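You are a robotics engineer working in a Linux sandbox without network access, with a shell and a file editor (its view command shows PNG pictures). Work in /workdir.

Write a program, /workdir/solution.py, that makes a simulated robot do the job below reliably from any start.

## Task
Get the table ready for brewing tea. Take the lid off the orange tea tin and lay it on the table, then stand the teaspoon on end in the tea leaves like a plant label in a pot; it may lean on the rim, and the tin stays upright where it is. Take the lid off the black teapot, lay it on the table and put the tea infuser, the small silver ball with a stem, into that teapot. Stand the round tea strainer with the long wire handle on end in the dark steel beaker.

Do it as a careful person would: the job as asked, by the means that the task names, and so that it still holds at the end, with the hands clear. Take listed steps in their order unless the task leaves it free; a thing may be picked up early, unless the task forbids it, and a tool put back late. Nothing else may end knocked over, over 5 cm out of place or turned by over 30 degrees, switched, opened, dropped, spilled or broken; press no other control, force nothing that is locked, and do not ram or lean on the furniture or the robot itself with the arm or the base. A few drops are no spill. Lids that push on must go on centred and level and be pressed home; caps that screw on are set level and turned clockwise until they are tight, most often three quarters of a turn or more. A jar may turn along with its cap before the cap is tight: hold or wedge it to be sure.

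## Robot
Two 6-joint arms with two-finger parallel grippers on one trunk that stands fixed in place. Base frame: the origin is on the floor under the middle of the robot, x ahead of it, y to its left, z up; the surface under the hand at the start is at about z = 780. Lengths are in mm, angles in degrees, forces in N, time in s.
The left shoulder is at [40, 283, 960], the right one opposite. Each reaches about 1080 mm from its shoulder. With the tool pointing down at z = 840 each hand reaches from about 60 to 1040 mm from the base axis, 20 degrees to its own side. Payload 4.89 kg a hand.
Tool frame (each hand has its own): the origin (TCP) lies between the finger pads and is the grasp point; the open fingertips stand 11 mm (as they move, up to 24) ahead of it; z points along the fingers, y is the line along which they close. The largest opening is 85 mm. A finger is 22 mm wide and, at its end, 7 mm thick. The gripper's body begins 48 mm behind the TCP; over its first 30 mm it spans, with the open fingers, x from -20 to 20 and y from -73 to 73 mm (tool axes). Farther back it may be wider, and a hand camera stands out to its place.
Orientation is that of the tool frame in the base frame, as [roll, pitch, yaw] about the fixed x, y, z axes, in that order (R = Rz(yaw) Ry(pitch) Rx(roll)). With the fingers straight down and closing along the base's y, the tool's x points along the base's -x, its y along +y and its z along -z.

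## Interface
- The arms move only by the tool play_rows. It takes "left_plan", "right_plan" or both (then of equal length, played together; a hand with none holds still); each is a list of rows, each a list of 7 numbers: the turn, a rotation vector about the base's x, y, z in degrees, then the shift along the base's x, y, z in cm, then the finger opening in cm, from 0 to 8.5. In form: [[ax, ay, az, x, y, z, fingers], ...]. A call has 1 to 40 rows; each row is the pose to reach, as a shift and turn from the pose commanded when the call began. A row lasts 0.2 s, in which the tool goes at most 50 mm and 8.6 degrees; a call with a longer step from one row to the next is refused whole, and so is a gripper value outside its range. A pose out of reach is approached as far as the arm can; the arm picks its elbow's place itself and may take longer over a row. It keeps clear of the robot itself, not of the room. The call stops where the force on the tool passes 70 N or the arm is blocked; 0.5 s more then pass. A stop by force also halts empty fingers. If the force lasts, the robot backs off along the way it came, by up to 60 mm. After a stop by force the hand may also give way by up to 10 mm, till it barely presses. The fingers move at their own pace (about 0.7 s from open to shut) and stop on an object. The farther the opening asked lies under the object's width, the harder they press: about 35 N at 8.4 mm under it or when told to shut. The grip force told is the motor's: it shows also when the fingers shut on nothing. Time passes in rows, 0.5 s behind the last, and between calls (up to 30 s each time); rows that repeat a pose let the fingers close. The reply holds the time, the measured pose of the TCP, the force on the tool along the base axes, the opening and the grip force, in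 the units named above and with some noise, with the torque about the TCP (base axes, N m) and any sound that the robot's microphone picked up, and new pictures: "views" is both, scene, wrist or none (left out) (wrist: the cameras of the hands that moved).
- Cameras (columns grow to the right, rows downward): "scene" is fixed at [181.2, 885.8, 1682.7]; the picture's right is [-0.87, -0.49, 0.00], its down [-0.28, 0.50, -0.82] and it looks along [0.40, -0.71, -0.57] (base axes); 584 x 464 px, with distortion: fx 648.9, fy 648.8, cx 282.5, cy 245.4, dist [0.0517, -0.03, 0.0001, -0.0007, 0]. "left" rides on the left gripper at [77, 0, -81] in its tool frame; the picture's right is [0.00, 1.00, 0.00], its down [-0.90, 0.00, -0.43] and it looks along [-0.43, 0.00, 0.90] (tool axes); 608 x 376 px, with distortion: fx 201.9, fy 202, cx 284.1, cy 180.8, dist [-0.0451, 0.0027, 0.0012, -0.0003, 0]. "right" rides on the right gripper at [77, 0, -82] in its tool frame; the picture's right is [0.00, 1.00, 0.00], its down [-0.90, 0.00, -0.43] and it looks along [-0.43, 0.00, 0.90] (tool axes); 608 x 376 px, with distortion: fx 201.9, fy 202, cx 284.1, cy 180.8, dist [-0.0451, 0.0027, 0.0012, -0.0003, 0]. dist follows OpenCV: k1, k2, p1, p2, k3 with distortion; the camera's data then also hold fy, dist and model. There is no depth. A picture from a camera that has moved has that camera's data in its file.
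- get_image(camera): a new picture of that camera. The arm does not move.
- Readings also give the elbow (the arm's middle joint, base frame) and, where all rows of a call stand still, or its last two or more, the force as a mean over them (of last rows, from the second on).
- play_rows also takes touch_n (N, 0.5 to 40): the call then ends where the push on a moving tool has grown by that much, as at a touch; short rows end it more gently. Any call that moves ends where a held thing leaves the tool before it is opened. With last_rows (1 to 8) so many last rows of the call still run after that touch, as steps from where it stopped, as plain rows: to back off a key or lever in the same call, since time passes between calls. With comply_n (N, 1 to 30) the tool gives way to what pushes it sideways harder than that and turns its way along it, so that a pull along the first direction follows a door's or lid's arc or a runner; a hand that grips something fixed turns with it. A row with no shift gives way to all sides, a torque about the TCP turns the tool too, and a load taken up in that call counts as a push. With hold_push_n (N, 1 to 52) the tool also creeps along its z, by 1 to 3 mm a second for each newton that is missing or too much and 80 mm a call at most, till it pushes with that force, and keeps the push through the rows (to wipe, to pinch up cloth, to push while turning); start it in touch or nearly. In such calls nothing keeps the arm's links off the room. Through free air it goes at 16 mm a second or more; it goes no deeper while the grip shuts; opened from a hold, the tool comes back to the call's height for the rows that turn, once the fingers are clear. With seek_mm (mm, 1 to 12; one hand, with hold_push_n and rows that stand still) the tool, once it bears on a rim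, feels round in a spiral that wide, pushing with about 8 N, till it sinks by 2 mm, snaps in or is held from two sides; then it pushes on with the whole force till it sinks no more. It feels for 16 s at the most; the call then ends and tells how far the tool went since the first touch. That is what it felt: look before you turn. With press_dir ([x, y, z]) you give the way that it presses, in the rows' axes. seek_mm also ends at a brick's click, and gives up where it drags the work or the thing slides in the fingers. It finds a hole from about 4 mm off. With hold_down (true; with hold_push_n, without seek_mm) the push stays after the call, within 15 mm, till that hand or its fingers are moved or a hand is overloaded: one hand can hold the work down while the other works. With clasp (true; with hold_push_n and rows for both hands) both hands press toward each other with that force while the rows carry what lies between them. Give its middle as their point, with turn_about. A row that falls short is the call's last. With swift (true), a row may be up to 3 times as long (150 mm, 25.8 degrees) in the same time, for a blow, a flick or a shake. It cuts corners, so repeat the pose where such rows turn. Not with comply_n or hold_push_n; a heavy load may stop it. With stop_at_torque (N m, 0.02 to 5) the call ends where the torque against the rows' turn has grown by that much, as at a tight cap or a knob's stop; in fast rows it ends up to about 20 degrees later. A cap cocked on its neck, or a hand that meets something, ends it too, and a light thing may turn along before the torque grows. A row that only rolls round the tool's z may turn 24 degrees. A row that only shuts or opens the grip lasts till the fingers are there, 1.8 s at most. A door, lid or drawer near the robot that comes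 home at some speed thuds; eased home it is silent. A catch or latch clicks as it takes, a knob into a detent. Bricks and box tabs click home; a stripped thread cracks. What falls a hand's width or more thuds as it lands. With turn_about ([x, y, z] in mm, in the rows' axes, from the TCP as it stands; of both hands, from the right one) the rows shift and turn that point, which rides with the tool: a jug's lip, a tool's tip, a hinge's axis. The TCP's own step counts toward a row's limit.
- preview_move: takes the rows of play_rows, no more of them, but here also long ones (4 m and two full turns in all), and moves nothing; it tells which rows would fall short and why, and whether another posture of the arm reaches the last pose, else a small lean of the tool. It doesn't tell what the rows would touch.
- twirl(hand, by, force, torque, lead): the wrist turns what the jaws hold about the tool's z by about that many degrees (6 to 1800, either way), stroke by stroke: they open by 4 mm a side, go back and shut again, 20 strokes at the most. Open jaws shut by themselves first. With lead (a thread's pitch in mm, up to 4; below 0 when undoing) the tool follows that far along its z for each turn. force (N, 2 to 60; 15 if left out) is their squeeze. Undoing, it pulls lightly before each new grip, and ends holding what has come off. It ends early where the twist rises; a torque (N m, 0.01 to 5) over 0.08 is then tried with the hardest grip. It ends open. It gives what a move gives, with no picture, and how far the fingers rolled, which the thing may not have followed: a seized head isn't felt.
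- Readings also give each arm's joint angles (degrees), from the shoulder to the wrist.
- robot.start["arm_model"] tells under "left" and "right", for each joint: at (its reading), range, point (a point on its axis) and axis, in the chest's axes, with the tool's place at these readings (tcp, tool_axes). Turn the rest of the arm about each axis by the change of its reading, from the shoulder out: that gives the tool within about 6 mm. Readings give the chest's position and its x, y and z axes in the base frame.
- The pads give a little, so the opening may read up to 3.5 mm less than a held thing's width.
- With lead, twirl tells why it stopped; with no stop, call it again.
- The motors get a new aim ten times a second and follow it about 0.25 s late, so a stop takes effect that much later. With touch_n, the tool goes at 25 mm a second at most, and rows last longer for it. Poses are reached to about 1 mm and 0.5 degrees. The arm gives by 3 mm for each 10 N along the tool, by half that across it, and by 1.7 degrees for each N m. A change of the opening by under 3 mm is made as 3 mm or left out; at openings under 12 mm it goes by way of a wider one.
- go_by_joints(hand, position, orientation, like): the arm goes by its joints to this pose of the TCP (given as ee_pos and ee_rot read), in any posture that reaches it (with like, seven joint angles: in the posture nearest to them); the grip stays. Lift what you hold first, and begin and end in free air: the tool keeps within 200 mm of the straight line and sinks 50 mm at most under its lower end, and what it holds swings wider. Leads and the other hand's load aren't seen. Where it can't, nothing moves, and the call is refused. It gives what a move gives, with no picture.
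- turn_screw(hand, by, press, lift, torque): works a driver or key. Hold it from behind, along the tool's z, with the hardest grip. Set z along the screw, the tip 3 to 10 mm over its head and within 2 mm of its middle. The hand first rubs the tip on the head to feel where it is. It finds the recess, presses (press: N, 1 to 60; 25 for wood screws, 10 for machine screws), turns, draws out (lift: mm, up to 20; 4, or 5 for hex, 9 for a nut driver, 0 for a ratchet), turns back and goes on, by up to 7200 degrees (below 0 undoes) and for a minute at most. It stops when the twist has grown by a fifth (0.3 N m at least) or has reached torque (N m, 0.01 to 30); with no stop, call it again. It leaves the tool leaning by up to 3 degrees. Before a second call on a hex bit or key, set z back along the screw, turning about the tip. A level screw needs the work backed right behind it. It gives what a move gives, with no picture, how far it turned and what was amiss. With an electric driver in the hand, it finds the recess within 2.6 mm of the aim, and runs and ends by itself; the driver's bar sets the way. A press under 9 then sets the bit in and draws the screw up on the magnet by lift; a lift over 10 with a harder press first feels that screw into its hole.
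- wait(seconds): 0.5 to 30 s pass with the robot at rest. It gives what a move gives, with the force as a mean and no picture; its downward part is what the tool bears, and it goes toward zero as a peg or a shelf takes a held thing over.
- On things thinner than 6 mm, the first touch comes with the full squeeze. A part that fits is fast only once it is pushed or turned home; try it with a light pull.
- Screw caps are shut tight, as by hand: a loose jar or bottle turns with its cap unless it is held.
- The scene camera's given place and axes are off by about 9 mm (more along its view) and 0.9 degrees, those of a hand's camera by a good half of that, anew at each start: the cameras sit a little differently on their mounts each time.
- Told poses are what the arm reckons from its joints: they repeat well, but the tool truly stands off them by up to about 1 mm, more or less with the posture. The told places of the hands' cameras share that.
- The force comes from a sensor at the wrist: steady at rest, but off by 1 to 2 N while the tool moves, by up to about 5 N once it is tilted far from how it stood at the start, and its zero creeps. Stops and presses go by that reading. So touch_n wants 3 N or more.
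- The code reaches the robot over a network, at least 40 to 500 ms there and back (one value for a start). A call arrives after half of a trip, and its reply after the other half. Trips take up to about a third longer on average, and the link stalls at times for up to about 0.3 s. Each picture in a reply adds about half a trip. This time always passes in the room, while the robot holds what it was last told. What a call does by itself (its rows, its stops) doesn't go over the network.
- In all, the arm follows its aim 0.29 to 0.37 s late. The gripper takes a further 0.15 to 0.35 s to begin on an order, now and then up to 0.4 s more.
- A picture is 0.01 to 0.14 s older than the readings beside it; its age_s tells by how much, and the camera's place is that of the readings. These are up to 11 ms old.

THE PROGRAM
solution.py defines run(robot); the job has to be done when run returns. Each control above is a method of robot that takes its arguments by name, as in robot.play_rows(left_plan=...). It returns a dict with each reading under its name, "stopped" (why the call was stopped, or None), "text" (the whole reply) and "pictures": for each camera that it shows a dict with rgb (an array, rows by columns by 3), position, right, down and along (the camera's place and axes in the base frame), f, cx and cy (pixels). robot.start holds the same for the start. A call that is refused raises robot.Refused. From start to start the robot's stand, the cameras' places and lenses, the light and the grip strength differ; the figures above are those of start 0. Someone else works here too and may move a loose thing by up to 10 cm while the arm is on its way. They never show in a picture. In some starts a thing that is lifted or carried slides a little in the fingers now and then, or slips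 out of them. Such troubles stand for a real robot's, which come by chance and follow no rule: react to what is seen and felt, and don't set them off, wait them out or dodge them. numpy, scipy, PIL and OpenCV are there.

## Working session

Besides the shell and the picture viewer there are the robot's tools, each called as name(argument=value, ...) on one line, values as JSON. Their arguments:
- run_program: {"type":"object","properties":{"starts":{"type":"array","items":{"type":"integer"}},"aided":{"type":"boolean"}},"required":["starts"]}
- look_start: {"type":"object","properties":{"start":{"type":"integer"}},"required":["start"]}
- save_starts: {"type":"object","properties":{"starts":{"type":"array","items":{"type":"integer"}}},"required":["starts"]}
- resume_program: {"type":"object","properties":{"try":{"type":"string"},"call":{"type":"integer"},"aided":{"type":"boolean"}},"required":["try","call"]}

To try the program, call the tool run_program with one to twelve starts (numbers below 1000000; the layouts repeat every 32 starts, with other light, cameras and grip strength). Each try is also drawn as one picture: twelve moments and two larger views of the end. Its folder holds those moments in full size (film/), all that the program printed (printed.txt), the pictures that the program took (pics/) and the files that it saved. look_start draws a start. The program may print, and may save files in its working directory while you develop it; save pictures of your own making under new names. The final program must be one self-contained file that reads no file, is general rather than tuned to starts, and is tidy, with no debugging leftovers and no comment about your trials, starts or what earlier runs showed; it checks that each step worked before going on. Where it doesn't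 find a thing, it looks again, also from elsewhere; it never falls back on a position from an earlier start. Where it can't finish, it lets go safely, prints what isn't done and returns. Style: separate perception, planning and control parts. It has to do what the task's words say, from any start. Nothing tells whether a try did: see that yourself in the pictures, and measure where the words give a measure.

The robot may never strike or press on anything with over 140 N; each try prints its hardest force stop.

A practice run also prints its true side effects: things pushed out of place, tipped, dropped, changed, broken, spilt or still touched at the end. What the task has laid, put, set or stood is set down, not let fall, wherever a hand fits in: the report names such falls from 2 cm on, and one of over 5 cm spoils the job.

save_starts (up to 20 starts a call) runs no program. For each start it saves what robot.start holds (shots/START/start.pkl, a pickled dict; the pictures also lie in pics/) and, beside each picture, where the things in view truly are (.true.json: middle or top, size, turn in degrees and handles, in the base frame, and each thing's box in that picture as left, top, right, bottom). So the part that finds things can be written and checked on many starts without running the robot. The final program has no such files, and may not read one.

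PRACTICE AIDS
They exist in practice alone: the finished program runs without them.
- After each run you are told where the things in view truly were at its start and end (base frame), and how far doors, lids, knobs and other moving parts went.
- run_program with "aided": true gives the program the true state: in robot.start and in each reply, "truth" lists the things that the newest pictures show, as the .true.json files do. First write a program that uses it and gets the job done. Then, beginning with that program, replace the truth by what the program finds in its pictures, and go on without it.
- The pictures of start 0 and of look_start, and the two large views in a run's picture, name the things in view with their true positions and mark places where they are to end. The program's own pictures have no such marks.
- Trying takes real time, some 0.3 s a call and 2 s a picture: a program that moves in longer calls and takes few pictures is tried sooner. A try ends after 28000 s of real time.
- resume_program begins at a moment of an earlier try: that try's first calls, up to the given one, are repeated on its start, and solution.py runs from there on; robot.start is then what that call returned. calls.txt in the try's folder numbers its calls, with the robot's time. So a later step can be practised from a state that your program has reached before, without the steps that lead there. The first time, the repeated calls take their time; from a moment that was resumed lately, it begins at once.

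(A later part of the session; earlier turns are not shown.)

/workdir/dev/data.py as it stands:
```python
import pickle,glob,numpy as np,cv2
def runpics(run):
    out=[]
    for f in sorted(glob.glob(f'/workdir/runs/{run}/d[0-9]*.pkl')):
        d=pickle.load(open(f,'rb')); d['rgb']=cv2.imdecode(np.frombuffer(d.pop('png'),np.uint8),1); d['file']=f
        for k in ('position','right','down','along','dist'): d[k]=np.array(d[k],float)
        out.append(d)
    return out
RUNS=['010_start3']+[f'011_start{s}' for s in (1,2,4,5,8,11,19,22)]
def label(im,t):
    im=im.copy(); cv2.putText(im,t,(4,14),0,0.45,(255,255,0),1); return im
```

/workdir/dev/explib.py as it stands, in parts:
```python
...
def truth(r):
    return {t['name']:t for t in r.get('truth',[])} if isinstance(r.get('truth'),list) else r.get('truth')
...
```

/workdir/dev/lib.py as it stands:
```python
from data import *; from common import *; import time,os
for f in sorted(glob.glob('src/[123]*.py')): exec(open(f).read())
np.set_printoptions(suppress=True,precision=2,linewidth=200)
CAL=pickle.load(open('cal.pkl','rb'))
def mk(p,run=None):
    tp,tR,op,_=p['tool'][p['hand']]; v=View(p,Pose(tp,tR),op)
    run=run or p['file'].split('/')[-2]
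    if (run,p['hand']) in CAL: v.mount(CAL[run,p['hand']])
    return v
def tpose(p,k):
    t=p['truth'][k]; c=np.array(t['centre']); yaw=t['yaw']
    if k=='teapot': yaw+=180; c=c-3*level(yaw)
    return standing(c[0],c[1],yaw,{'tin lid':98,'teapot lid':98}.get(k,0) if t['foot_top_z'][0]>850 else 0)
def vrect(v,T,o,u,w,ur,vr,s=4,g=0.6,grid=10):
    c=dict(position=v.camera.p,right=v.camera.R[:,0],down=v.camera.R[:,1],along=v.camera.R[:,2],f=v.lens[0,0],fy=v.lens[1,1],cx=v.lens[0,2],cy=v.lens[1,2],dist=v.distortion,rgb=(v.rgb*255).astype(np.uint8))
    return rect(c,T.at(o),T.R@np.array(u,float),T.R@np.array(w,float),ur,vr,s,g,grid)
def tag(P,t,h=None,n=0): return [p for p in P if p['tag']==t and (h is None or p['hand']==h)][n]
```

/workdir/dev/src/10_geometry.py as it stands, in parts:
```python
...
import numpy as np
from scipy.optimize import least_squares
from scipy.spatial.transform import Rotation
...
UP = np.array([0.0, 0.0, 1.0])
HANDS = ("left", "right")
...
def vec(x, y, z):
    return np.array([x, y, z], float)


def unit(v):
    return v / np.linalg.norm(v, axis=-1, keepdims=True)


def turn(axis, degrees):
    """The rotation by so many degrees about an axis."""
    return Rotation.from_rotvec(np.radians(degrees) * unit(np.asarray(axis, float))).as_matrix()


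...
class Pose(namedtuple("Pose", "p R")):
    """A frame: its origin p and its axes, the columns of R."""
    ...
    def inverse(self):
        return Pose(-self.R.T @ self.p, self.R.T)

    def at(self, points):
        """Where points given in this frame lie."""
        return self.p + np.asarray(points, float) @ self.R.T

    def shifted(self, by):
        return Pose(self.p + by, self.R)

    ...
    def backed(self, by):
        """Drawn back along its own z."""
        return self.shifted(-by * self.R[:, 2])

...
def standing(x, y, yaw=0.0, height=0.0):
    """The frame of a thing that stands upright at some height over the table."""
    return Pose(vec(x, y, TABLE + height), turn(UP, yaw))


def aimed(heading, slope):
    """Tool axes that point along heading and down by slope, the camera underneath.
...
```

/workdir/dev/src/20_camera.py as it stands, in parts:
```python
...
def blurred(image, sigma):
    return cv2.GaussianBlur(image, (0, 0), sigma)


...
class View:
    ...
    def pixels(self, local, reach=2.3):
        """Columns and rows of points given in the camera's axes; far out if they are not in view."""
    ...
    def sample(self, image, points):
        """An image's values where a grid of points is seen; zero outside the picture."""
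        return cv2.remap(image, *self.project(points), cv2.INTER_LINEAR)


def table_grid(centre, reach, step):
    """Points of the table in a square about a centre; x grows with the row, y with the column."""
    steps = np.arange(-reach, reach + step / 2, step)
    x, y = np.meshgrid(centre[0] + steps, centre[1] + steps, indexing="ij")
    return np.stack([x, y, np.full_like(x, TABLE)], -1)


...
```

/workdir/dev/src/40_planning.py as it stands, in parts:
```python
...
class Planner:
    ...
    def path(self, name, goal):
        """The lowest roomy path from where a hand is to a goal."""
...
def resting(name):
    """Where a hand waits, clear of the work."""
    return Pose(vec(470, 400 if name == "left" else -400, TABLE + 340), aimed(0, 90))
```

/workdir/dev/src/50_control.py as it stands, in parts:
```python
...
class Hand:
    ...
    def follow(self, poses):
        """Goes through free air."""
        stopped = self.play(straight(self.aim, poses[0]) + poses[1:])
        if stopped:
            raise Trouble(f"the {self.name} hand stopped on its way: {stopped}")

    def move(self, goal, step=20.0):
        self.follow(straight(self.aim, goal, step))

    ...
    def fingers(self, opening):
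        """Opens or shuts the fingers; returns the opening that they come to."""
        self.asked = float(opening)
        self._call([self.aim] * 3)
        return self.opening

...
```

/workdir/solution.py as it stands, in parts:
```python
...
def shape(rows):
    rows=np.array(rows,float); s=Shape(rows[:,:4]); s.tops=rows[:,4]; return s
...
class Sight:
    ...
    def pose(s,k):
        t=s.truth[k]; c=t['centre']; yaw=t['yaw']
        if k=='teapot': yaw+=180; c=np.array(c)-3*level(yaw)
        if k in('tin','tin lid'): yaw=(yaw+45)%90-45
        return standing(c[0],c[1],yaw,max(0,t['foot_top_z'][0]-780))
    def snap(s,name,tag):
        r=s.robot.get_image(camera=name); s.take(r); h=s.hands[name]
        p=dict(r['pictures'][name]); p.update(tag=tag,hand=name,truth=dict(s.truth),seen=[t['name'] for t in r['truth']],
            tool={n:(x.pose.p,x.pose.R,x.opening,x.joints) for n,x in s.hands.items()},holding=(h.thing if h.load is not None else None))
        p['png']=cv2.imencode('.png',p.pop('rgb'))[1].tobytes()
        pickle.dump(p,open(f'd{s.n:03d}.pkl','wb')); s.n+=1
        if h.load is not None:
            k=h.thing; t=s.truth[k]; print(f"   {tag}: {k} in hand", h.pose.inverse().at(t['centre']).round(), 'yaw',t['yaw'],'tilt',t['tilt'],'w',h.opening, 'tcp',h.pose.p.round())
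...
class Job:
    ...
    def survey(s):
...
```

View /workdir/dev/z.png

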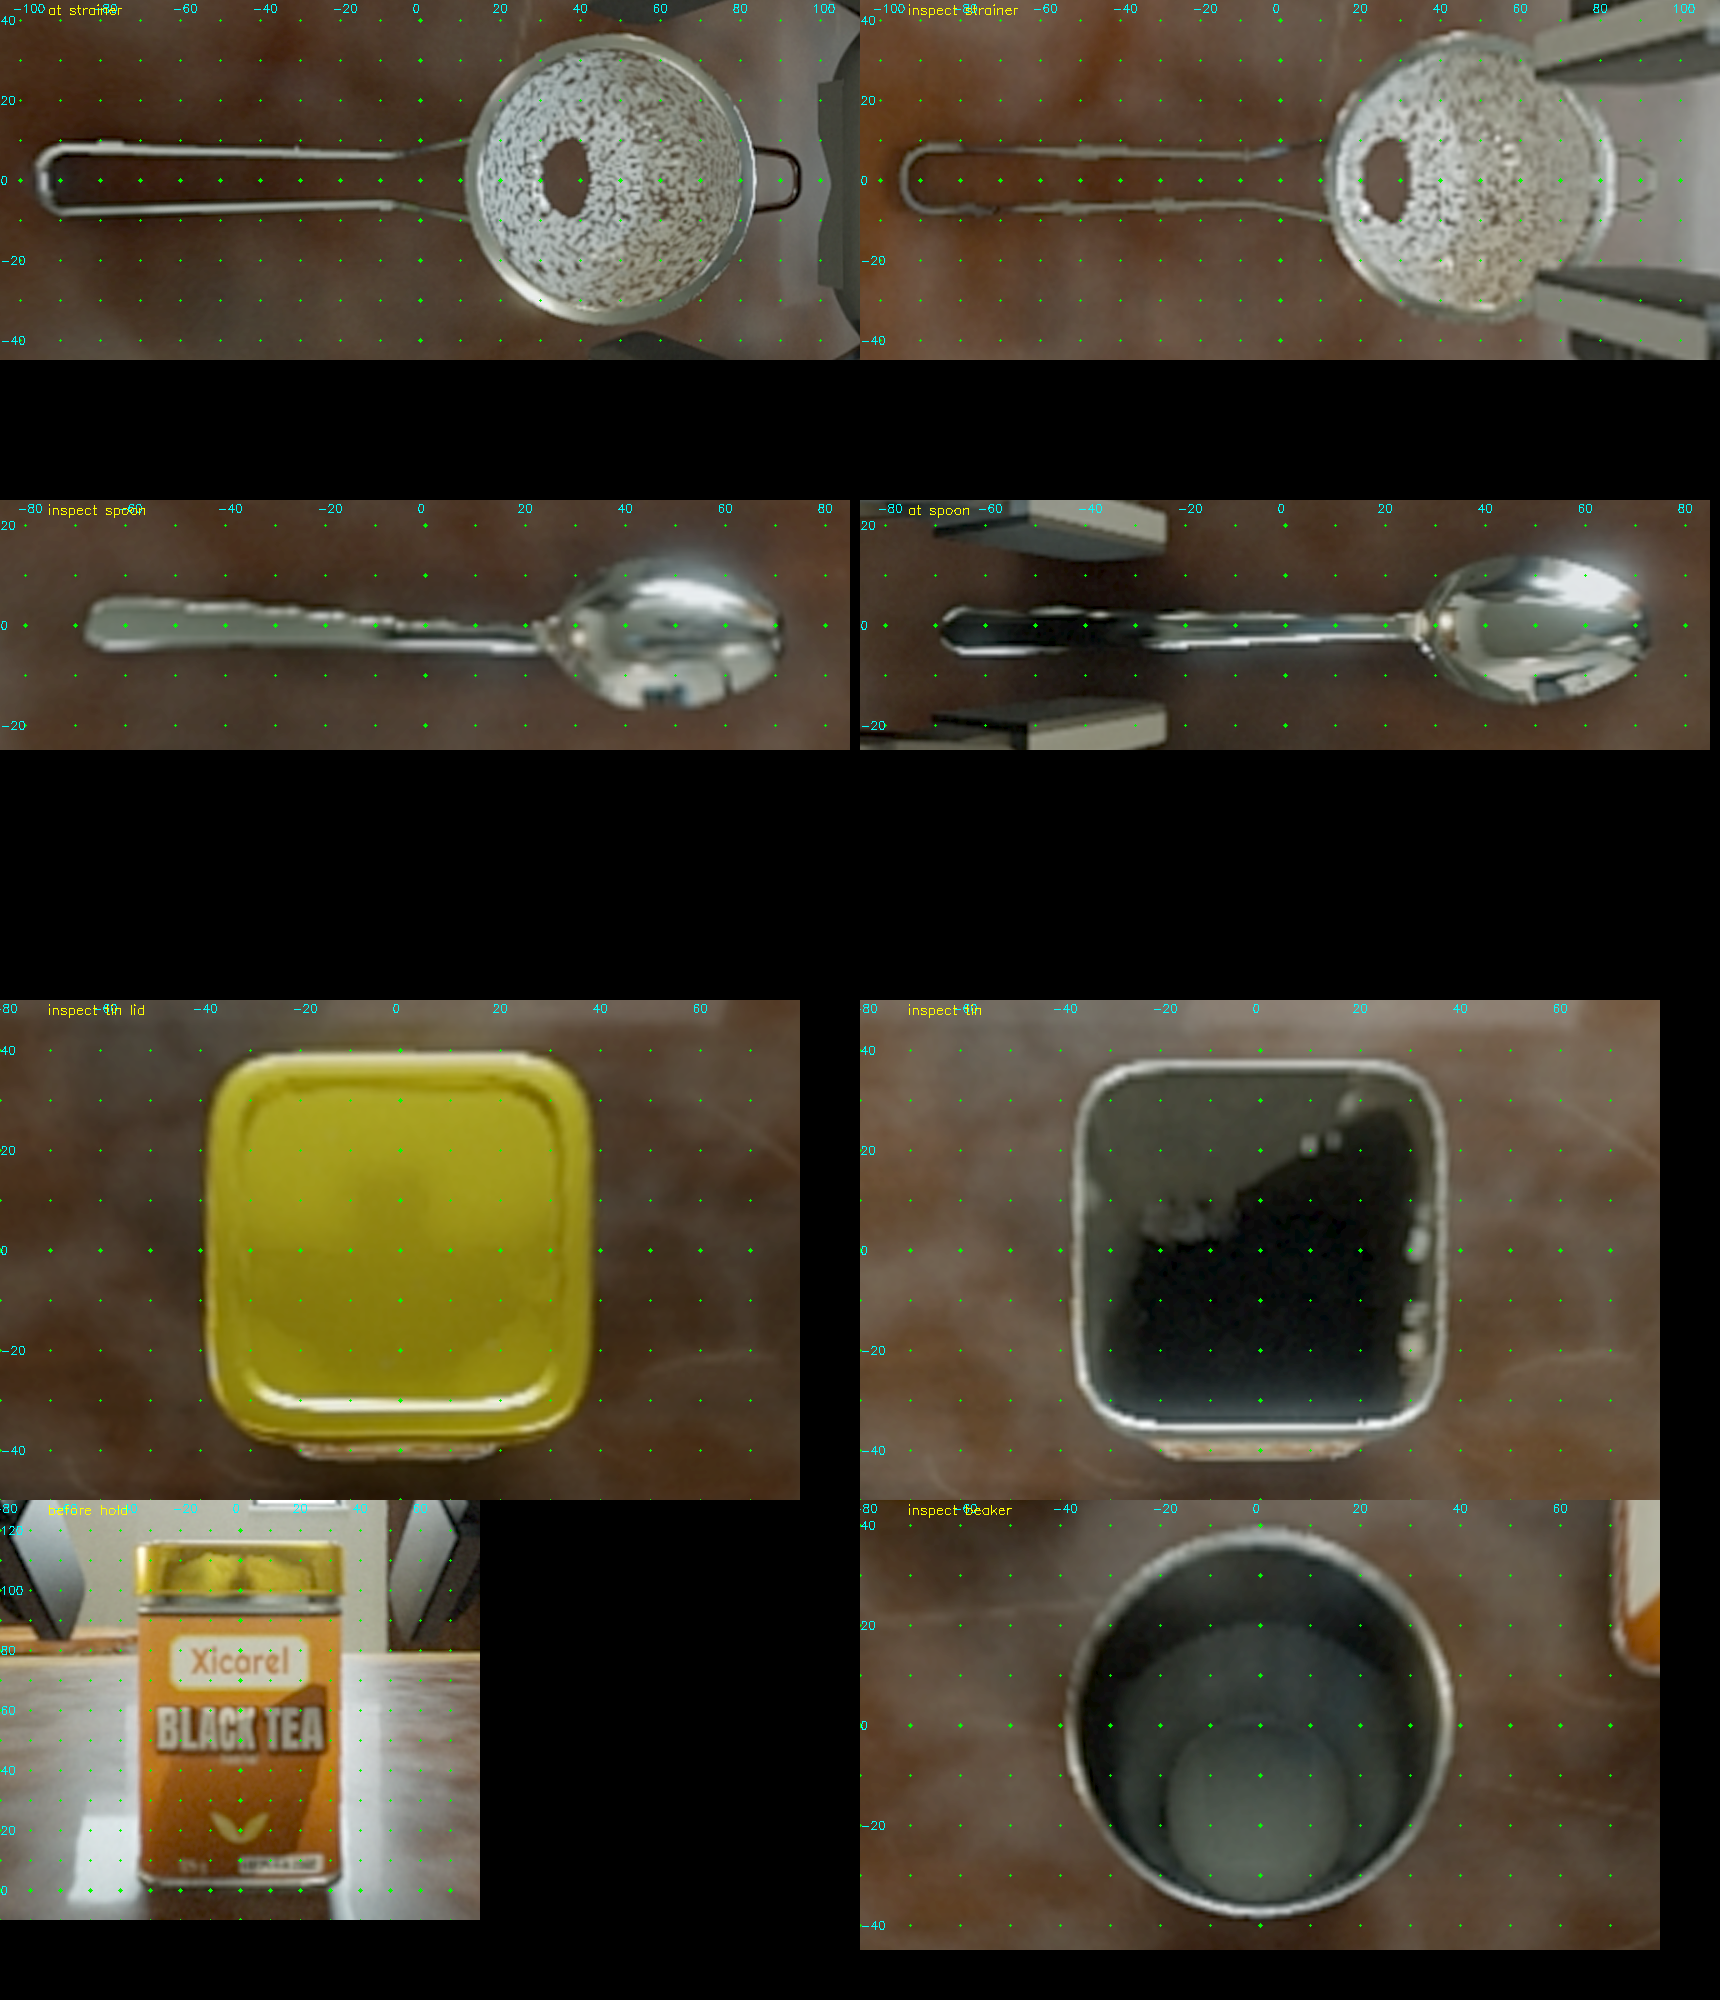

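```bash
cd /workdir/dev; cat > src/25_match.py <<'E'


# =============================================================================
# Perception: matching a thing's outline and colours to pictures
# =============================================================================

def ramp(value, zero, one):
    return np.clip((value - zero) / (one - zero), 0, 1)


def edge_map(view):
    """Per pixel, how clearly an edge or a thin line runs there: (cos 2a, sin 2a) times 0 to 1."""
    red, green, blue = np.moveaxis(blurred(view.rgb, 0.8), 2, 0)
    shades = np.log(np.dstack([red + 0.06, green + 0.05, blue + 0.1]))
    across, down = (cv2.Sobel(shades, cv2.CV_32F, *order) for order in ((1, 0), (0, 1)))
    tensor = blurred(np.dstack([(down * down - across * across).sum(2), (-2 * across * down).sum(2),
                                (down * down + across * across).sum(2)]), 0.8)
    faint = 12 * np.median(tensor[..., 2][view.clear > 0])
    return tensor[..., :2] / (tensor[..., 2:] + faint)


def colour_map(view, colour):
    """Per pixel, how much it has a colour, from 0 to 1."""
    rgb = blurred(view.rgb, 1.0)
    red, green, blue = np.moveaxis(np.log(rgb + 0.015), 2, 0)
    light = green - np.median(green[view.clear > 0])
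    neutral = ramp(red - green, 0.2, 0.08) * ramp(green - blue, 0.55, 0.3)
    if colour == "gold":
        gold = ramp(green - blue, 0.5, 0.9) * ramp(red - green, 0.32, 0.2) * ramp(light, 0, 0.4)
        return np.maximum(gold, 0.7 * ramp(rgb[..., 1], 0.8, 0.95))
    return {"steel": neutral * ramp(light, -0.2, 0.3), "grey": neutral,
            "dark": ramp(light, 0, -0.6), "black": ramp(light, -0.8, -1.4)}[colour]


def evidence(view, kind, sigma):
    """A map ("edge" or a colour) blurred by sigma pixels; its last layer is the visibility."""
    grade = max(0, int(round(2 * np.log2(max(sigma, 0.1)) + 2)))
    if (kind, grade) not in view.maps:
        if grade:
            found = blurred(evidence(view, kind, 0), 2 ** (grade / 2 - 1))
        else:
            values = edge_map(view) if kind == "edge" else colour_map(view, kind)
            found = np.dstack([values, np.ones_like(view.clear)]) * view.clear[..., None]
        view.maps[kind, grade] = found.astype(np.float32)
    return view.maps[kind, grade]


def line(points, weight=1.0, outward=False):
    """Samples along a polyline: rows of place, direction, facing and weight.

    An outward line runs anticlockwise round a wall and shows only from outside.
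    """
    points = np.asarray(points, float)
    along = np.r_[0, np.cumsum(np.linalg.norm(np.diff(points, axis=0), axis=1))]
    stations = np.linspace(0, along[-1], max(2, int(along[-1] / 4)) + 1)
    ends = np.column_stack([np.interp(stations, along, column) for column in points.T])
    way = unit(np.diff(ends, axis=0))
    middles = (stations[1:] + stations[:-1]) / 2
    places = np.column_stack([np.interp(middles, along, column) for column in points.T])
    return np.column_stack([places, way, np.cross(way, UP) * outward, np.full(len(way), weight)])


def oval(radius, height, x=0.0, width=None, count=48):
    angles = np.linspace(0, 2 * np.pi, count + 1)
    return np.column_stack([x + radius * np.cos(angles), (width or radius) * np.sin(angles),
                            np.full(count + 1, height)])


def rounded_square(half, corner, height):
    arc = oval(corner, height, count=24)[:7] + (half - corner, half - corner, 0)
    points = np.vstack([arc @ turn(UP, quarter * 90).T for quarter in range(4)])
    return np.vstack([points, points[:1]])


def mirrored(points):
    return np.array(points, float) * (1, -1, 1)


class Look:
    """How a thing looks, in its own frame: its lines, its round bodies and its colour."""

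    def __init__(self, lines, colour, spots, globes=(), weight=0.3):
        self.lines = np.vstack(lines).astype(np.float32)
        self.colour, self.spots, self.weight = colour, np.array(spots, np.float32), weight
        self.globes = [(np.float32(centre), np.float32(radii), part) for centre, radii, part in globes]
        self.extent = np.sqrt((self.lines[:, :2] ** 2).sum(axis=1).mean())

    def outline(self, eyes, stride):
        """Places, directions and weights of the line samples as seen from eyes (its own frame)."""
        lines, count = self.lines[::stride], len(eyes)
        facing = eyes @ lines[:, 6:9].T >= (lines[:, :3] * lines[:, 6:9]).sum(axis=1)
        parts = [(np.broadcast_to(lines[:, :3], (count, len(lines), 3)),
                  np.broadcast_to(lines[:, 3:6], (count, len(lines), 3)), facing * lines[:, 9])]
        for centre, radii, weight in self.globes:
            eye = ((eyes - centre) / radii)[:, None]
            nearness = np.minimum(1 / (eye * eye).sum(axis=2, keepdims=True), 1)
            u = unit(np.cross(eye, np.float32([0.6, 0.8, 0.0]) + 1e-3))
            v = unit(np.cross(eye, u))
            samples = max(6, int(1.5 * radii[0] / stride))
            angles = np.linspace(0, 2 * np.pi, samples, False, dtype=np.float32)[:, None]
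            rim = eye * nearness + np.sqrt(1 - nearness) * (u * np.cos(angles) + v * np.sin(angles))
            parts.append((centre + rim * radii, (v * np.cos(angles) - u * np.sin(angles)) * radii,
                          np.full((count, samples), weight, np.float32)))
        return [np.concatenate(column, axis=1) for column in zip(*parts)]

    def fit(self, views, places, turns, slack=0.0):
        """How well each of some poses agrees with the views, up to 1; slack (mm) blurs them."""
        sums = np.zeros((4, len(places)))
        stride = max(1, int(slack / 2))
        for view in views:
            origins = ((places - view.camera.p) @ view.camera.R).astype(np.float32)
            axes = (turns.transpose(0, 2, 1) @ view.camera.R).astype(np.float32)
            distance = np.linalg.norm(origins + self.spots.mean(axis=0) @ axes, axis=1)
            trust = np.minimum(1, 280 / distance) ** 2
            sigma = 0.4 * slack * view.lens[0, 0] / np.percentile(distance, 30)
            points, ways, weights = self.outline(-(axes @ origins[..., None])[..., 0], stride)
            local, ways = origins[:, None] + points @ axes, ways @ axes
            du, dv = (ways[..., k] * local[..., 2] - local[..., k] * ways[..., 2] for k in (0, 1))
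            seen = cv2.remap(evidence(view, "edge", sigma), *view.pixels(local), cv2.INTER_LINEAR)
            agree = seen[..., 0] * (du * du - dv * dv) + seen[..., 1] * 2 * du * dv
            agree /= du * du + dv * dv + 1e-3
            weights = weights * (trust / weights.sum(axis=1))[:, None]
            spots = cv2.remap(evidence(view, self.colour, sigma),
                              *view.pixels(origins[:, None] + self.spots @ axes), cv2.INTER_LINEAR)
            sums += [(weights * agree).sum(axis=1), (weights * seen[..., 2]).sum(axis=1),
                     *(trust * spots.mean(axis=1).T)]
        edges, colours = sums[0::2] / (sums[1::2] + 0.12)
        return edges * (1 - self.weight + self.weight * colours) + 0.1 * colours * np.minimum(sums[1], 1)


Match = namedtuple("Match", "fit pose")


def search(look, views, frame, rest, shifts, turns, allowed=None):
    """The poses of a thing that agree best with the views, the best first.

    The thing may be off its pose rest, given in a frame, by up to shifts along
    and turns about that frame's axes. allowed(places) rules places out.
    """
    limits = np.array([*shifts, *turns], float)
    per_mm = np.repeat([1, np.degrees(1 / max(look.extent, 20))], 3)
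    slack = float(np.clip((limits / per_mm).max() / 2.5, 1.5, 8))

    def posed(offsets):
        R = frame.R @ Rotation.from_rotvec(offsets[:, 3:], degrees=True).as_matrix()
        return frame.at(offsets[:, :3]) + R @ rest.p, R @ rest.R

    def fits(offsets, slack):
        found = np.full(len(offsets), -1.0)
        for first in range(0, len(offsets), 4000):
            places, R = posed(offsets[first:first + 4000])
            good = np.flatnonzero(allowed(places) if allowed else np.ones(len(places)))
            if len(good):
                found[first + good] = look.fit(views, places[good], R[good], slack)
        return found

    def lattice(axes):
        return np.stack(np.meshgrid(*axes, indexing="ij"), -1)

    grid = lattice([np.linspace(-limit, limit, 2 * int(np.ceil(limit / step)) + 1)
                    for limit, step in zip(limits, slack * per_mm)])
    found = fits(grid.reshape(-1, 6), slack).reshape(grid.shape[:-1])
    peaks = (found == maximum_filter(found, 3)) & (found > -1)
    offsets = grid[peaks][np.argsort(-found[peaks])[:40]]
    moves = lattice([(-1, 0, 1) if limit else (0,) for limit in limits]).reshape(-1, 6) * per_mm
    while len(offsets) and slack > 0.3:
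        slack /= 2
        for _ in range(2):
            tried = np.clip(offsets[:, None] + slack * moves, -limits, limits)
            found = fits(tried.reshape(-1, 6), slack).reshape(len(offsets), -1)
            offsets, found = tried[np.arange(len(tried)), found.argmax(axis=1)], found.max(axis=1)
        order = np.argsort(-found)[:max(3, len(offsets) // 2)]
        offsets, found = offsets[order], found[order]
    return [Match(float(fit), Pose(p, R)) for fit, p, R in zip(found, *posed(offsets))] if len(offsets) else []
E
sed -i 's/^from scipy.optimize import least_squares/from scipy.ndimage import maximum_filter\nfrom scipy.optimize import least_squares/' src/10_geometry.py
cat > t_tune.py <<'E'
from lib import *
import sys
from scipy.optimize import minimize
D={r:runpics(r) for r in RUNS}
def sel(k,tags): return [(mk(p),tpose(p,k)) for r in RUNS[::2] for p in D[r] if p['tag'] in tags and k in p['truth'] and np.linalg.norm(tpose(p,k).p-p['position'])<470]
S=['survey0','survey1','survey2','survey3']
def tune(name,data,make,x0,slack=0):
    def f(x):
        L=make(*x); L.weight=0
        return -np.mean([L.fit([v],T.p[None],T.R[None],slack)[0]-0 for v,T in data])
    x=np.array(x0,float); f0=f(x)
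    r=minimize(f,x,method='Nelder-Mead',options=dict(initial_simplex=np.vstack([x,x+np.eye(len(x))*1.5]),xatol=0.1,fatol=1e-4,maxfev=60*len(x)))
    print(name,len(data),np.round(r.x,1),round(-f0,3),'->',round(-r.fun,3),flush=True)
def Lk(lines,globes=()): return Look(lines,'black',[(0,0,-500)],globes)
def tilt(pts,a=14,z=24.3): return Pose(vec(0,0,z),turn((0,1,0),-a)).at(pts)
if __name__=='__main__':
  d=sel('tin lid',S+['inspect tin lid','hover lid','near lid','at lid','laid tin lid'])
  tune('lid top',d,lambda h,c,z:Lk([line(rounded_square(h,c,z))]),(38.5,16,16))
  tune('lid low',d,lambda h,c,z:Lk([line(rounded_square(h,c,z),outward=True)]),(38.5,16,0))
  tune('lid emboss',d,lambda h,c,z:Lk([line(rounded_square(h,c,z))]),(32,11,17))
  d=sel('tin',['inspect tin','over tin','in tin','inspect beaker','inspect teapot lid','inspect teapot'])
  tune('tin rim',d,lambda h,c,z:Lk([line(rounded_square(h,c,z))]),(36.5,14,113))
  d=sel('tin',S+['inspect tin','before hold','planted','inspect beaker','inspect teapot lid','inspect spoon'])
  tune('tin foot',d,lambda h,c,z:Lk([line(rounded_square(h,c,z),outward=True)]),(36.5,14,2))
  tune('tin band',d,lambda h,c,z:Lk([line(rounded_square(h,c,z),outward=True)]),(36.5,14,93))
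  d=sel('beaker',S+['inspect beaker','over beaker','inspect tin','inspect tin lid'])
  tune('beaker',d,lambda r,z:Lk([line(oval(r,z))]),(37,105))
  d=sel('teapot',S+['inspect teapot lid','hover teapot lid','at teapot lid'])
  tune('pot globe',d,lambda z,r,h:Lk([line(oval(5,900))],[((0,0,z),(r,r,h),1)]),(55,62,52),2)
  tune('pot lid',d,lambda r,z:Lk([line(oval(r,z))]),(39,106))
  tune('pot knob',d,lambda z,r,h:Lk([line(oval(5,900))],[((0,0,z),(r,r,h),1)]),(129,8,6))
  d=sel('teapot',['inspect teapot','over teapot','released infuser','infuser in'])
  tune('mouth',d,lambda r,z:Lk([line(oval(r,z))]),(34,107))
  d=sel('teapot lid',['laid teapot lid'])
  tune('teapot lid',d,lambda r,z:Lk([line(oval(r,z))]),(38.5,8))
  d=sel('infuser',S+['inspect infuser','hover infuser','at infuser'])
  tune('cap',d,lambda r,z:Lk([line(oval(r,z))]),(21,33))
  tune('knob top',d,lambda r,z:Lk([line(oval(r,z))]),(4.5,110))
  tune('knob',d,lambda z,r,h:Lk([line(oval(5,900))],[((0,0,z),(r,r,h),1)]),(100,8,10))
  d=sel('strainer',S+['inspect strainer','hover strainer','at strainer','inspect infuser','at infuser','inspect spoon'])
  tune('ring',d,lambda r,x,a,z:Lk([line(tilt(oval(r,0,x),a,z))]),(35,48,14,25))
  w=lambda a,z,y0,y1:[line(tilt(f([(-92,y0,0),(-6,y1,0)]),a,z)) for f in (np.array,mirrored)]
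  tune('wires',d,lambda *x:Lk(w(*x)),(14,24.3,7.7,6))
  d=sel('spoon',S+['inspect spoon','hover spoon','at spoon'])
  tune('bowl',d,lambda a,z,x,b:Lk([line(oval(a,z,x,b))]),(22,10,48,14))
  tune('handle',d,lambda y0,z0,y1,z1:Lk([line(f([(-66,y0,z0),(24,y1,z1)])) for f in (np.array,mirrored)]),(4.5,2,2,12))
E
python3 t_tune.py
```

```text
lid top 49 [38.  14.5 17. ] 0.418 -> 0.426
lid low 49 [38.3 14.9  2.6] 0.393 -> 0.427
lid emboss 49 [38.  14.4 17. ] 0.276 -> 0.426
tin rim 35 [ 36.   14.9 113. ] 0.357 -> 0.359
tin foot 50 [37.2 14.4  2.2] 0.408 -> 0.411
tin band 50 [34.9 16.  92.6] 0.315 -> 0.34
beaker 40 [ 36.8 102.4] 0.344 -> 0.36
pot globe 30 [55.9 60.6 66.6] 0.135 -> 0.178
pot lid 30 [ 40.4 106.7] 0.075 -> 0.083
pot knob 30 [128.5   8.4   0.5] 0.059 -> 0.071
mouth 20 [ 34.9 104.6] 0.329 -> 0.368
teapot lid 5 [38.9  7.6] 0.272 -> 0.274
cap 45 [21.9 34.5] 0.335 -> 0.346
knob top 45 [  4.9 111.8] 0.162 -> 0.187
knob 45 [106.6   8.7   2.3] 0.086 -> 0.152
ring 70 [36.4 46.9 14.3 24.3] 0.333 -> 0.36
wires 70 [14.  23.6  7.7  6.2] 0.208 -> 0.21
bowl 37 [20.9 11.5 47.1 15.1] 0.254 -> 0.282
handle 37 [ 4.7 -0.3  2.7 15.6] 0.41 -> 0.416
```

```bash
cd /workdir/dev; cat > t_tune2.py <<'E'
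from t_tune import *
d=sel('teapot',S+['inspect teapot lid','hover teapot lid','at teapot lid','inspect teapot','over teapot'])
tune('spout',d,lambda x0,z0,x1,z1,r0,r1:Lk([line([(x0,s*r0,z0),(x1,s*r1,z1)]) for s in (-1,1)]),(80,42,107,97,12,7),2)
def loop(cx,cz,a,b,y):
    t=np.radians(np.linspace(70,260,20)); return np.column_stack([cx+a*np.cos(t),np.full(20,y),cz+b*np.sin(t)])
tune('handle',d,lambda cx,cz,a,b,y:Lk([line(loop(cx,cz,a,b,s*y)) for s in(-1,1)]),(-72,55,33,31,5),2)
d=sel('teapot',['inspect teapot','over teapot','released infuser','infuser in'])
tune('open globe',d,lambda z,r,h:Lk([line(oval(5,900))],[((0,0,z),(r,r,h),1)]),(55,61,60),2)
d=sel('teapot',['inspect teapot lid','hover teapot lid','at teapot lid'])
tune('near globe',d,lambda z,r,h:Lk([line(oval(5,900))],[((0,0,z),(r,r,h),1)]),(55,61,64),2)
tune('knob1',d,lambda r,z:Lk([line(oval(r,z))]),(8.4,128.5))
tune('knob2',d,lambda r,z:Lk([line(oval(r,z))]),(6,134))
d=sel('strainer',S+['inspect strainer','hover strainer','at strainer','inspect infuser','at infuser','inspect spoon'])
tune('ring in',d,lambda r,x,z:Lk([line(tilt(oval(r,z,x)))]),(32,47,0))
tune('ring out',[a for a in d if np.linalg.norm(a[0].camera.p-a[1].p)<260],lambda r,x,z:Lk([line(tilt(oval(r,z,x)))]),(36,47,0))
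tune('end',d,lambda x:Lk([line(tilt([(x+3,-6,0),(x,-2,0),(x,2,0),(x+3,6,0)]))]),(-95,))
d=sel('spoon',['inspect spoon','hover spoon','at spoon'])
tune('bowl near',d,lambda a,z,x,b:Lk([line(oval(a,z,x,b))]),(21,11,47,15))
tune('end',d,lambda x,z:Lk([line([(x+2,-3.5,z),(x,-1,z),(x,1,z),(x+2,3.5,z)])]),(-69,2))
E
python3 t_tune2.py
```

```text
spout 40 [90.7 60.3 91.8 62.9 11.6 11.2] 0.309 -> 0.393
handle 40 [-72.6  59.2  35.5  26.7   5.7] 0.227 -> 0.247
open globe 20 [55.3 61.3 65.1] 0.126 -> 0.134
near globe 15 [46.7 62.3 78.5] 0.153 -> 0.171
knob1 15 [  8.6 128.8] 0.102 -> 0.103
knob2 15 [  5.7 135.5] 0.096 -> 0.101
ring in 70 [36.4 46.9  0.2] 0.243 -> 0.36
ring out 21 [36.4 46.8 -0. ] 0.418 -> 0.424
end 70 [-96.6] 0.169 -> 0.173
bowl near 17 [21.1 12.4 46.5 14.9] 0.34 -> 0.345
end 17 [-68.3   8. ] 0.162 -> 0.212
```

```bash
cd /workdir/dev; cat > src/30_things.py <<'E'


# =============================================================================
# The things: how they look and how much room they take
# =============================================================================
# A thing's frame lies under its middle when it rests the usual way up; x points
# toward its bowl or spout.

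STRAINER_PLANE = Pose(vec(0, 0, 24.3), turn((0, 1, 0), -14))


def both_sides(points, weight=1.0):
    return [line(points, weight), line(mirrored(points), weight)]


def disc(radius, height, x=0.0):
    return np.vstack([oval(radius, height, x, count=6)[1:], (x, 0, height)])


def tin_look(*top):
    walls = [line(rounded_square(37.2, 14.5, 2), 0.6, outward=True),
             line(rounded_square(36, 15, 93), 0.4, outward=True)]
    return [*top, *walls]


def lid_look(base):
    return [line(rounded_square(38, 14.5, base + 17)),
            line(rounded_square(38.3, 15, base + 2), outward=True)]


def teapot_look(*top):
    arc = np.radians(np.linspace(70, 260, 20))
    handle = np.column_stack([-72.5 + 35.5 * np.cos(arc), np.full(20, 5.5), 59 + 27 * np.sin(arc)])
    return [*top, *both_sides(handle, 0.6), *both_sides([(84, 12, 48), (107, 7.5, 96)])]


TEAPOT_BODY = [((0, 0, 54), (61.5, 61.5, 60), 1.0)]
LOOKS = {
    "shut tin": Look(tin_look(*lid_look(98)), "gold", disc(24, 115), weight=0.6),
    "tin": Look(tin_look(line(rounded_square(36, 15, 113))), "grey", disc(22, 113)),
    "tin lid": Look(lid_look(0), "gold", disc(24, 17), weight=0.6),
    "shut teapot": Look(teapot_look(line(oval(40.4, 106.7), 0.6), line(oval(8.5, 128.7), 1.5)),
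                        "dark", disc(40, 80), TEAPOT_BODY, weight=0.5),
    "teapot": Look(teapot_look(line(oval(34.9, 104.6), 2.0)), "black", disc(24, 104), TEAPOT_BODY),
    "teapot lid": Look([line(oval(38.7, 7.6)), line(oval(8.5, 30.7))], "dark", disc(24, 14)),
    "beaker": Look([line(oval(36.8, 102.5))], "grey", disc(24, 102), weight=0.5),
    "infuser": Look([line(oval(21.8, 34.5)), line(oval(4.9, 111.8), 0.7), line(oval(8.7, 106.6), 0.7),
                     line([(0, 0, 36), (0, 0, 90)], 0.5)], "steel", disc(13, 34.5), weight=0.5),
    "strainer": Look([line(STRAINER_PLANE.at(oval(36.4, 0, 46.9))),
                      *both_sides(STRAINER_PLANE.at([(-96.5, 0, 0), (-96, 4, 0), (-92, 7.7, 0),
                                                     (-6, 6.2, 0), (10, 9.5, 0)]), 0.7)],
                     "steel", STRAINER_PLANE.at(disc(20, -3, 47)), weight=0.5),
    "spoon": Look([line(oval(21.3, 12, 47, 14.9)),
                   *both_sides([(-69, 0, 3), (-66, 4.7, 2), (-35, 4, 5), (24, 2.7, 14)])],
                  "grey", [(-58, 0, 3), (-20, 0, 7), (36, 0, 9), (48, 6, 9), (48, -6, 9), (60, 0, 9)],
                  weight=0.5),
}
E
cat > t_local.py <<'E'
from lib import *
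import sys
CASES={'shut tin':('tin',['inspect tin lid','hover lid','before hold','held tin','near lid','at lid']),
 'tin':('tin',['inspect tin','over tin','in tin']),
 'tin lid':('tin lid',['laid tin lid']),
 'shut teapot':('teapot',['inspect teapot lid','hover teapot lid','at teapot lid']),
 'teapot':('teapot',['inspect teapot','over teapot','released infuser']),
 'teapot lid':('teapot lid',['laid teapot lid']),
 'beaker':('beaker',['inspect beaker','over beaker']),
 'infuser':('infuser',['inspect infuser','hover infuser','at infuser']),
 'strainer':('strainer',['inspect strainer','hover strainer','at strainer']),
 'spoon':('spoon',['inspect spoon','hover spoon','at spoon'])}
SYM={'shut tin':90,'tin':90,'tin lid':90,'teapot lid':0,'beaker':0,'infuser':0}
D={r:runpics(r) for r in RUNS}
rng=np.random.default_rng(0)
for name,(k,tags) in CASES.items():
  if len(sys.argv)>1 and name not in sys.argv[1:]: continue
  for tg in tags:
    E=[];t=time.time()
    for r in RUNS:
      for p in D[r]:
        if p['tag']!=tg: continue
        v=mk(p);T=tpose(p,k); sym=SYM.get(name,360)
        F=T.shifted(vec(*rng.uniform(-60,60,2),0)); 
        M=search(LOOKS[name],[v],F,Pose(np.zeros(3),np.eye(3)),(120,120,0),(0,0,min(sym/2,40)))
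        m=M[0]; e=T.inverse()@m.pose
        far=[x.fit for x in M if np.linalg.norm(x.pose.p-T.p)>12]
        E.append([*e.p[:2],(e.yaw+45)%90-45 if sym==90 else e.yaw,m.fit,max(far,default=0)])
    E=np.array(E); ok=np.abs(E[:,:2]).max(1)<8
    print(f"{name:12s}{tg:20s} n{len(E)} bad{(~ok).sum()} mean",E[ok,:3].mean(0),'sd',E[ok,:3].std(0),'fit',E[ok,3].min().round(2),E[ok,3].max().round(2),'false',E[:,4].max().round(2),'t',round((time.time()-t)/len(E),2),E[~ok] if (~ok).any() else '')
E
python3 t_local.py
```

```text
shut tin    inspect tin lid      n9 bad0 mean [-0.26 -0.04 -0.15] sd [0.67 0.72 0.4 ] fit 0.7 0.8 false 0.11 t 0.22 
shut tin    hover lid            n9 bad0 mean [-0.06 -0.    0.04] sd [0.44 0.79 0.38] fit 0.73 0.82 false 0.12 t 0.22 
shut tin    before hold          n9 bad8 mean [  3.56   2.59 -12.74] sd [0. 0. 0.] fit 0.37 0.37 false 0.4 t 0.23 [[ 16.26  -1.7  -16.17   0.32   0.32]
 [ -7.12   9.08  13.43   0.41   0.4 ]
 [  7.2   18.57 -12.8    0.36   0.36]
 [ -3.33  16.99  11.37   0.34   0.34]
 [ -1.78  18.76   9.66   0.26   0.26]
 [ -0.42  62.58 -10.06   0.29   0.29]
 [-11.22 153.45  29.31   0.28   0.28]
 [ -4.53  16.18  12.06   0.37   0.37]]
shut tin    held tin             n9 bad0 mean [ 0.01  0.09 -0.23] sd [0.47 0.82 0.36] fit 0.72 0.8 false 0.12 t 0.23 
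shut tin    near lid             n9 bad0 mean [ 0.21 -0.09 -0.27] sd [0.59 0.68 0.31] fit 0.72 0.8 false 0.17 t 0.21 
shut tin    at lid               n9 bad0 mean [ 0.51 -0.05 -0.04] sd [0.91 0.75 0.5 ] fit 0.7 0.78 false 0.31 t 0.2 
tin         inspect tin          n16 bad0 mean [-0.23  0.44  0.44] sd [1.72 0.95 0.84] fit 0.72 0.86 false 0.38 t 0.16 
tin         over tin             n8 bad0 mean [-0.1  -0.75 -1.87] sd [0.8  1.14 1.34] fit 0.57 0.65 false 0.33 t 0.24 
tin         in tin               n8 bad0 mean [ 0.09  0.06 -0.65] sd [0.64 1.53 1.51] fit 0.55 0.69 false 0.42 t 0.18 
tin lid     laid tin lid         n8 bad0 mean [-0.13  0.81  0.5 ] sd [0.73 0.68 0.29] fit 0.83 0.87 false 0.11 t 0.15 
shut teapot inspect teapot lid   n8 bad0 mean [ 0.21 -0.1  -0.15] sd [0.57 0.49 0.09] fit 0.24 0.33 false 0.21 t 0.22 
shut teapot hover teapot lid     n8 bad0 mean [ 0.14 -2.31  0.91] sd [0.6  1.84 1.1 ] fit 0.26 0.34 false 0.2 t 0.22 
shut teapot at teapot lid        n8 bad0 mean [-0.24 -0.06 -0.07] sd [0.73 0.41 0.17] fit 0.25 0.34 false 0.2 t 0.33 
teapot      inspect teapot       n8 bad0 mean [ 0.4  -0.79 -0.02] sd [0.69 0.24 0.11] fit 0.57 0.67 false 0.13 t 0.31 
teapot      over teapot          n8 bad0 mean [ 0.24 -0.07  0.  ] sd [0.71 0.51 0.13] fit 0.33 0.43 false 0.0 t 0.26 
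teapot      released infuser     n8 bad0 mean [ 0.29  0.03 -0.09] sd [0.51 0.48 0.13] fit 0.47 0.56 false 0.15 t 0.31 
teapot lid  laid teapot lid      n8 bad0 mean [-0.36  0.24  0.  ] sd [0.42 0.57 0.  ] fit 0.28 0.55 false 0.19 t 0.08 
beaker      inspect beaker       n8 bad0 mean [-0.3   0.25  0.  ] sd [0.59 0.67 0.  ] fit 0.83 0.88 false 0.36 t 0.08 
beaker      over beaker          n8 bad0 mean [-0.31 -0.07  0.  ] sd [0.61 0.66 0.  ] fit 0.59 0.68 false 0.37 t 0.09 
infuser     inspect infuser      n8 bad0 mean [-0.34  0.51  0.  ] sd [0.94 0.28 0.  ] fit 0.66 0.71 false 0.27 t 0.09 
infuser     hover infuser        n8 bad0 mean [-0.32  0.44  0.  ] sd [0.71 0.4  0.  ] fit 0.73 0.77 false 0.31 t 0.08 
infuser     at infuser           n8 bad0 mean [-0.23  0.26  0.  ] sd [0.8  0.37 0.  ] fit 0.72 0.76 false 0.42 t 0.09 
strainer    inspect strainer     n8 bad0 mean [0.12 0.92 0.06] sd [0.54 1.24 0.31] fit 0.54 0.62 false 0.42 t 0.19 
strainer    hover strainer       n9 bad0 mean [-0.14  0.51 -0.17] sd [0.65 1.35 0.85] fit 0.6 0.82 false 0.54 t 0.19 
strainer    at strainer          n8 bad0 mean [-0.08  0.46 -0.35] sd [0.61 0.88 0.4 ] fit 0.75 0.83 false 0.53 t 0.2 
spoon       inspect spoon        n8 bad0 mean [-0.82 -0.16  0.04] sd [0.65 0.59 0.2 ] fit 0.67 0.75 false 0.4 t 0.14 
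spoon       hover spoon          n9 bad0 mean [-0.93 -1.01  1.4 ] sd [0.91 0.67 0.25] fit 0.74 0.78 false 0.42 t 0.14 
spoon       at spoon             n9 bad0 mean [-0.75 -0.6   0.45] sd [1.01 0.87 0.56] fit 0.65 0.76 false 0.31 t 0.16 
```

```bash
cd /workdir/dev; cat > t_global.py <<'E'
from lib import *
import sys
I=Pose(np.zeros(3),np.eye(3))
for r in RUNS[:int(sys.argv[1])]:
    P=[p for p in runpics(r) if p['tag'].startswith('survey')]; V=[mk(p) for p in P]
    for name,k,sym in (('shut tin','tin',45),('shut teapot','teapot',180),('beaker','beaker',0),('infuser','infuser',0),('strainer','strainer',180),('spoon','spoon',180)):
        t=time.time(); T=tpose(P[-1],k); L=LOOKS[name]
        def allowed(pl):
            q=pl+L.spots[:,2].mean()*UP
            s=sum(v.sample(evidence(v,L.colour,2.0),q[None])[0]*np.minimum(1,280/np.linalg.norm(q-v.camera.p,axis=1))[:,None]**2 for v in V)
            return s[:,0]>0.25*(s[:,1]+0.12)
        G=table_grid((700,0),400,8).reshape(-1,3)
        M=search(L,V,standing(700,0),I,(400,560,0),(0,0,sym),allowed)
        e=T.inverse()@M[0].pose
        far=[(round(x.fit,2),x.pose.p[:2].round()) for x in M if np.linalg.norm(x.pose.p-T.p)>12][:1]
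        print(r,f'{name:12s}',e.p[:2],round((e.yaw+45)%90-45 if sym==45 else e.yaw,1),round(M[0].fit,2),far,'t',round(time.time()-t,1),'frac',allowed(G).mean().round(2))
E
python3 t_global.py 4
```

```text
010_start3 shut tin     [-0.25  1.25] -0.3 0.68 [(0.11, array([1057.,  216.]))] t 2.8 frac 0.04
010_start3 shut teapot  [ 0.75 -1.5 ] -0.5 0.38 [] t 40.8 frac 0.41
010_start3 beaker       [-0.25  0.75] 90.0 0.75 [(0.32, array([890., 146.]))] t 0.4 frac 0.5
010_start3 infuser      [-0.5   0.75] 90.0 0.74 [(0.23, array([685.,  39.]))] t 0.4 frac 0.37
010_start3 strainer     [7. 3.] 0.5 0.44 [(0.41, array([644.,  -6.]))] t 9.6 frac 0.37
010_start3 spoon        [ 0.5  -0.75] 0.5 0.65 [(0.28, array([710., 140.]))] t 5.4 frac 0.42
011_start1 shut tin     [-0.25  0.5 ] -0.7 0.75 [(0.08, array([1056.,  213.]))] t 2.6 frac 0.06
011_start1 shut teapot  [ 0.75 -0.5 ] -0.3 0.4 [] t 20.1 frac 0.39
011_start1 beaker       [0.25 0.  ] 90.0 0.86 [(0.54, array([ 624., -545.]))] t 0.3 frac 0.5
011_start1 infuser      [-0.75  1.5 ] 90.0 0.74 [(0.23, array([589.,  34.]))] t 0.3 frac 0.37
011_start1 strainer     [7.  0.5] 0.0 0.45 [(0.38, array([539.,  35.]))] t 5.0 frac 0.36
011_start1 spoon        [ 0.25 -0.75] 0.2 0.73 [(0.39, array([610., 167.]))] t 2.7 frac 0.42
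011_start2 shut tin     [-0.25  0.  ] -0.3 0.65 [(0.1, array([1033., -224.]))] t 0.8 frac 0.05
011_start2 shut teapot  [ 1. -1.] -0.1 0.38 [] t 14.3 frac 0.4
011_start2 beaker       [-0.5  -0.25] 90.0 0.81 [(0.41, array([ 666., -544.]))] t 0.2 frac 0.54
011_start2 infuser      [-0.25  1.  ] 90.0 0.8 [(0.24, array([636.,   3.]))] t 0.2 frac 0.39
011_start2 strainer     [ 26.5 -39.5] 64.1 0.45 [(0.45, array([606., -20.]))] t 4.2 frac 0.39
011_start2 spoon        [0.5 0. ] 0.9 0.7 [(0.26, array([956., 154.]))] t 2.8 frac 0.43
011_start4 shut tin     [-0.5  -0.75] 0.3 0.66 [(0.07, array([1006., -195.]))] t 1.0 frac 0.05
011_start4 shut teapot  [ 0.75 -0.25] -0.1 0.35 [] t 12.6 frac 0.37
011_start4 beaker       [-0.5 -4. ] 90.0 0.78 [(0.54, array([ 628., -546.]))] t 0.2 frac 0.5
011_start4 infuser      [-0.25  1.25] 90.0 0.7 [(0.22, array([580.,   1.]))] t 0.2 frac 0.37
011_start4 strainer     [4.   0.75] -1.0 0.47 [(0.36, array([584.,  64.]))] t 3.8 frac 0.36
011_start4 spoon        [0.   0.75] 0.2 0.69 [(0.25, array([605., 120.]))] t 2.4 frac 0.41
```

```bash
cd /workdir/dev; cat > stub_drop.py <<'E'

import builtins, random
LOG=open('log.txt','w')
def print(*a): builtins.print(*a,file=LOG,flush=True)
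class Fell(Exception): pass
class DropJob(Job):
    def inspect(s,k,h=0,name=None): s.places[k]=s.sight.pose(k) if k not in('teapot lid','infuser') else Pose(s.sight.pose(k).p,np.eye(3))
    def go(s,name,goal):
        hand=s.hands[name]; path=s.plan.path(name,goal)
        if hand.load is None: return hand.follow(path)
        n=s.rng.randint(1,len(path)); k=hand.thing
        try:
            hand.follow(path[:n]); hand.fingers(min(85,hand.opening+14))
        except Trouble as e: print('NATURAL',e)
        hand.load=None
        print('DROP',k,n,len(path),hand.pose.p.round(),hand.pose.R[:,2].round(2))
        s.robot.wait(seconds=2); hand.asked=85
        p=hand.pose.p; at=vec(min(p[0],840),p[1],max(p[2]+40,1010))
        s.go(name,Pose(at,aimed(0,90))); s.sight.snap(name,'fallen '+k); t=s.sight.truth[k]; print('   ',t)
        c=np.array(t['centre'])
        if c[2]>770:
            for hd in (0,50):
                try:
                    n2,pose=s.plan.view(c,180,[name],hd); s.go(name,pose); s.sight.snap(name,'near fallen '+k)
                except Trouble as e: print(e)
            print('   ',s.sight.truth[k])
            s.places[k]=standing(c[0],c[1],t['yaw'])
        raise Fell()
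def run(robot):
    j=DropJob(robot); j.rng=random.Random(float(robot.start['left_ee_pos'][0]))
    for name in HANDS:
        p=dict(robot.start['pictures'][name]); p.update(tag='start',hand=name,truth=dict(j.sight.truth),seen=[],tool={n:(x.pose.p,x.pose.R,x.opening,x.joints) for n,x in j.hands.items()},holding=None)
        p['png']=cv2.imencode('.png',p.pop('rgb'))[1].tobytes(); pickle.dump(p,open(f'd{j.sight.n:03d}.pkl','wb')); j.sight.n+=1
    j.survey()
    for step in (j.open_tin,j.plant_spoon,j.open_teapot,j.put_infuser,j.stand_strainer):
        try: step()
        except Fell:
            if step==j.open_tin:
                j.go('left',resting('left')); H=j.hands['right']; H.fingers(85); H.move(H.aim.backed(75),10)
        except Trouble as e:
            print('TROUBLE',step.__name__,e)
            for h in j.hands.values(): h.load=None
E
cat src/10_geometry.py stub_20.py src/40_planning.py src/50_control.py stub_60.py stub_drop.py > ../solution.py; python3 -c "import ast;ast.parse(open('../solution.py').read())"
```

```text
(no output)
```

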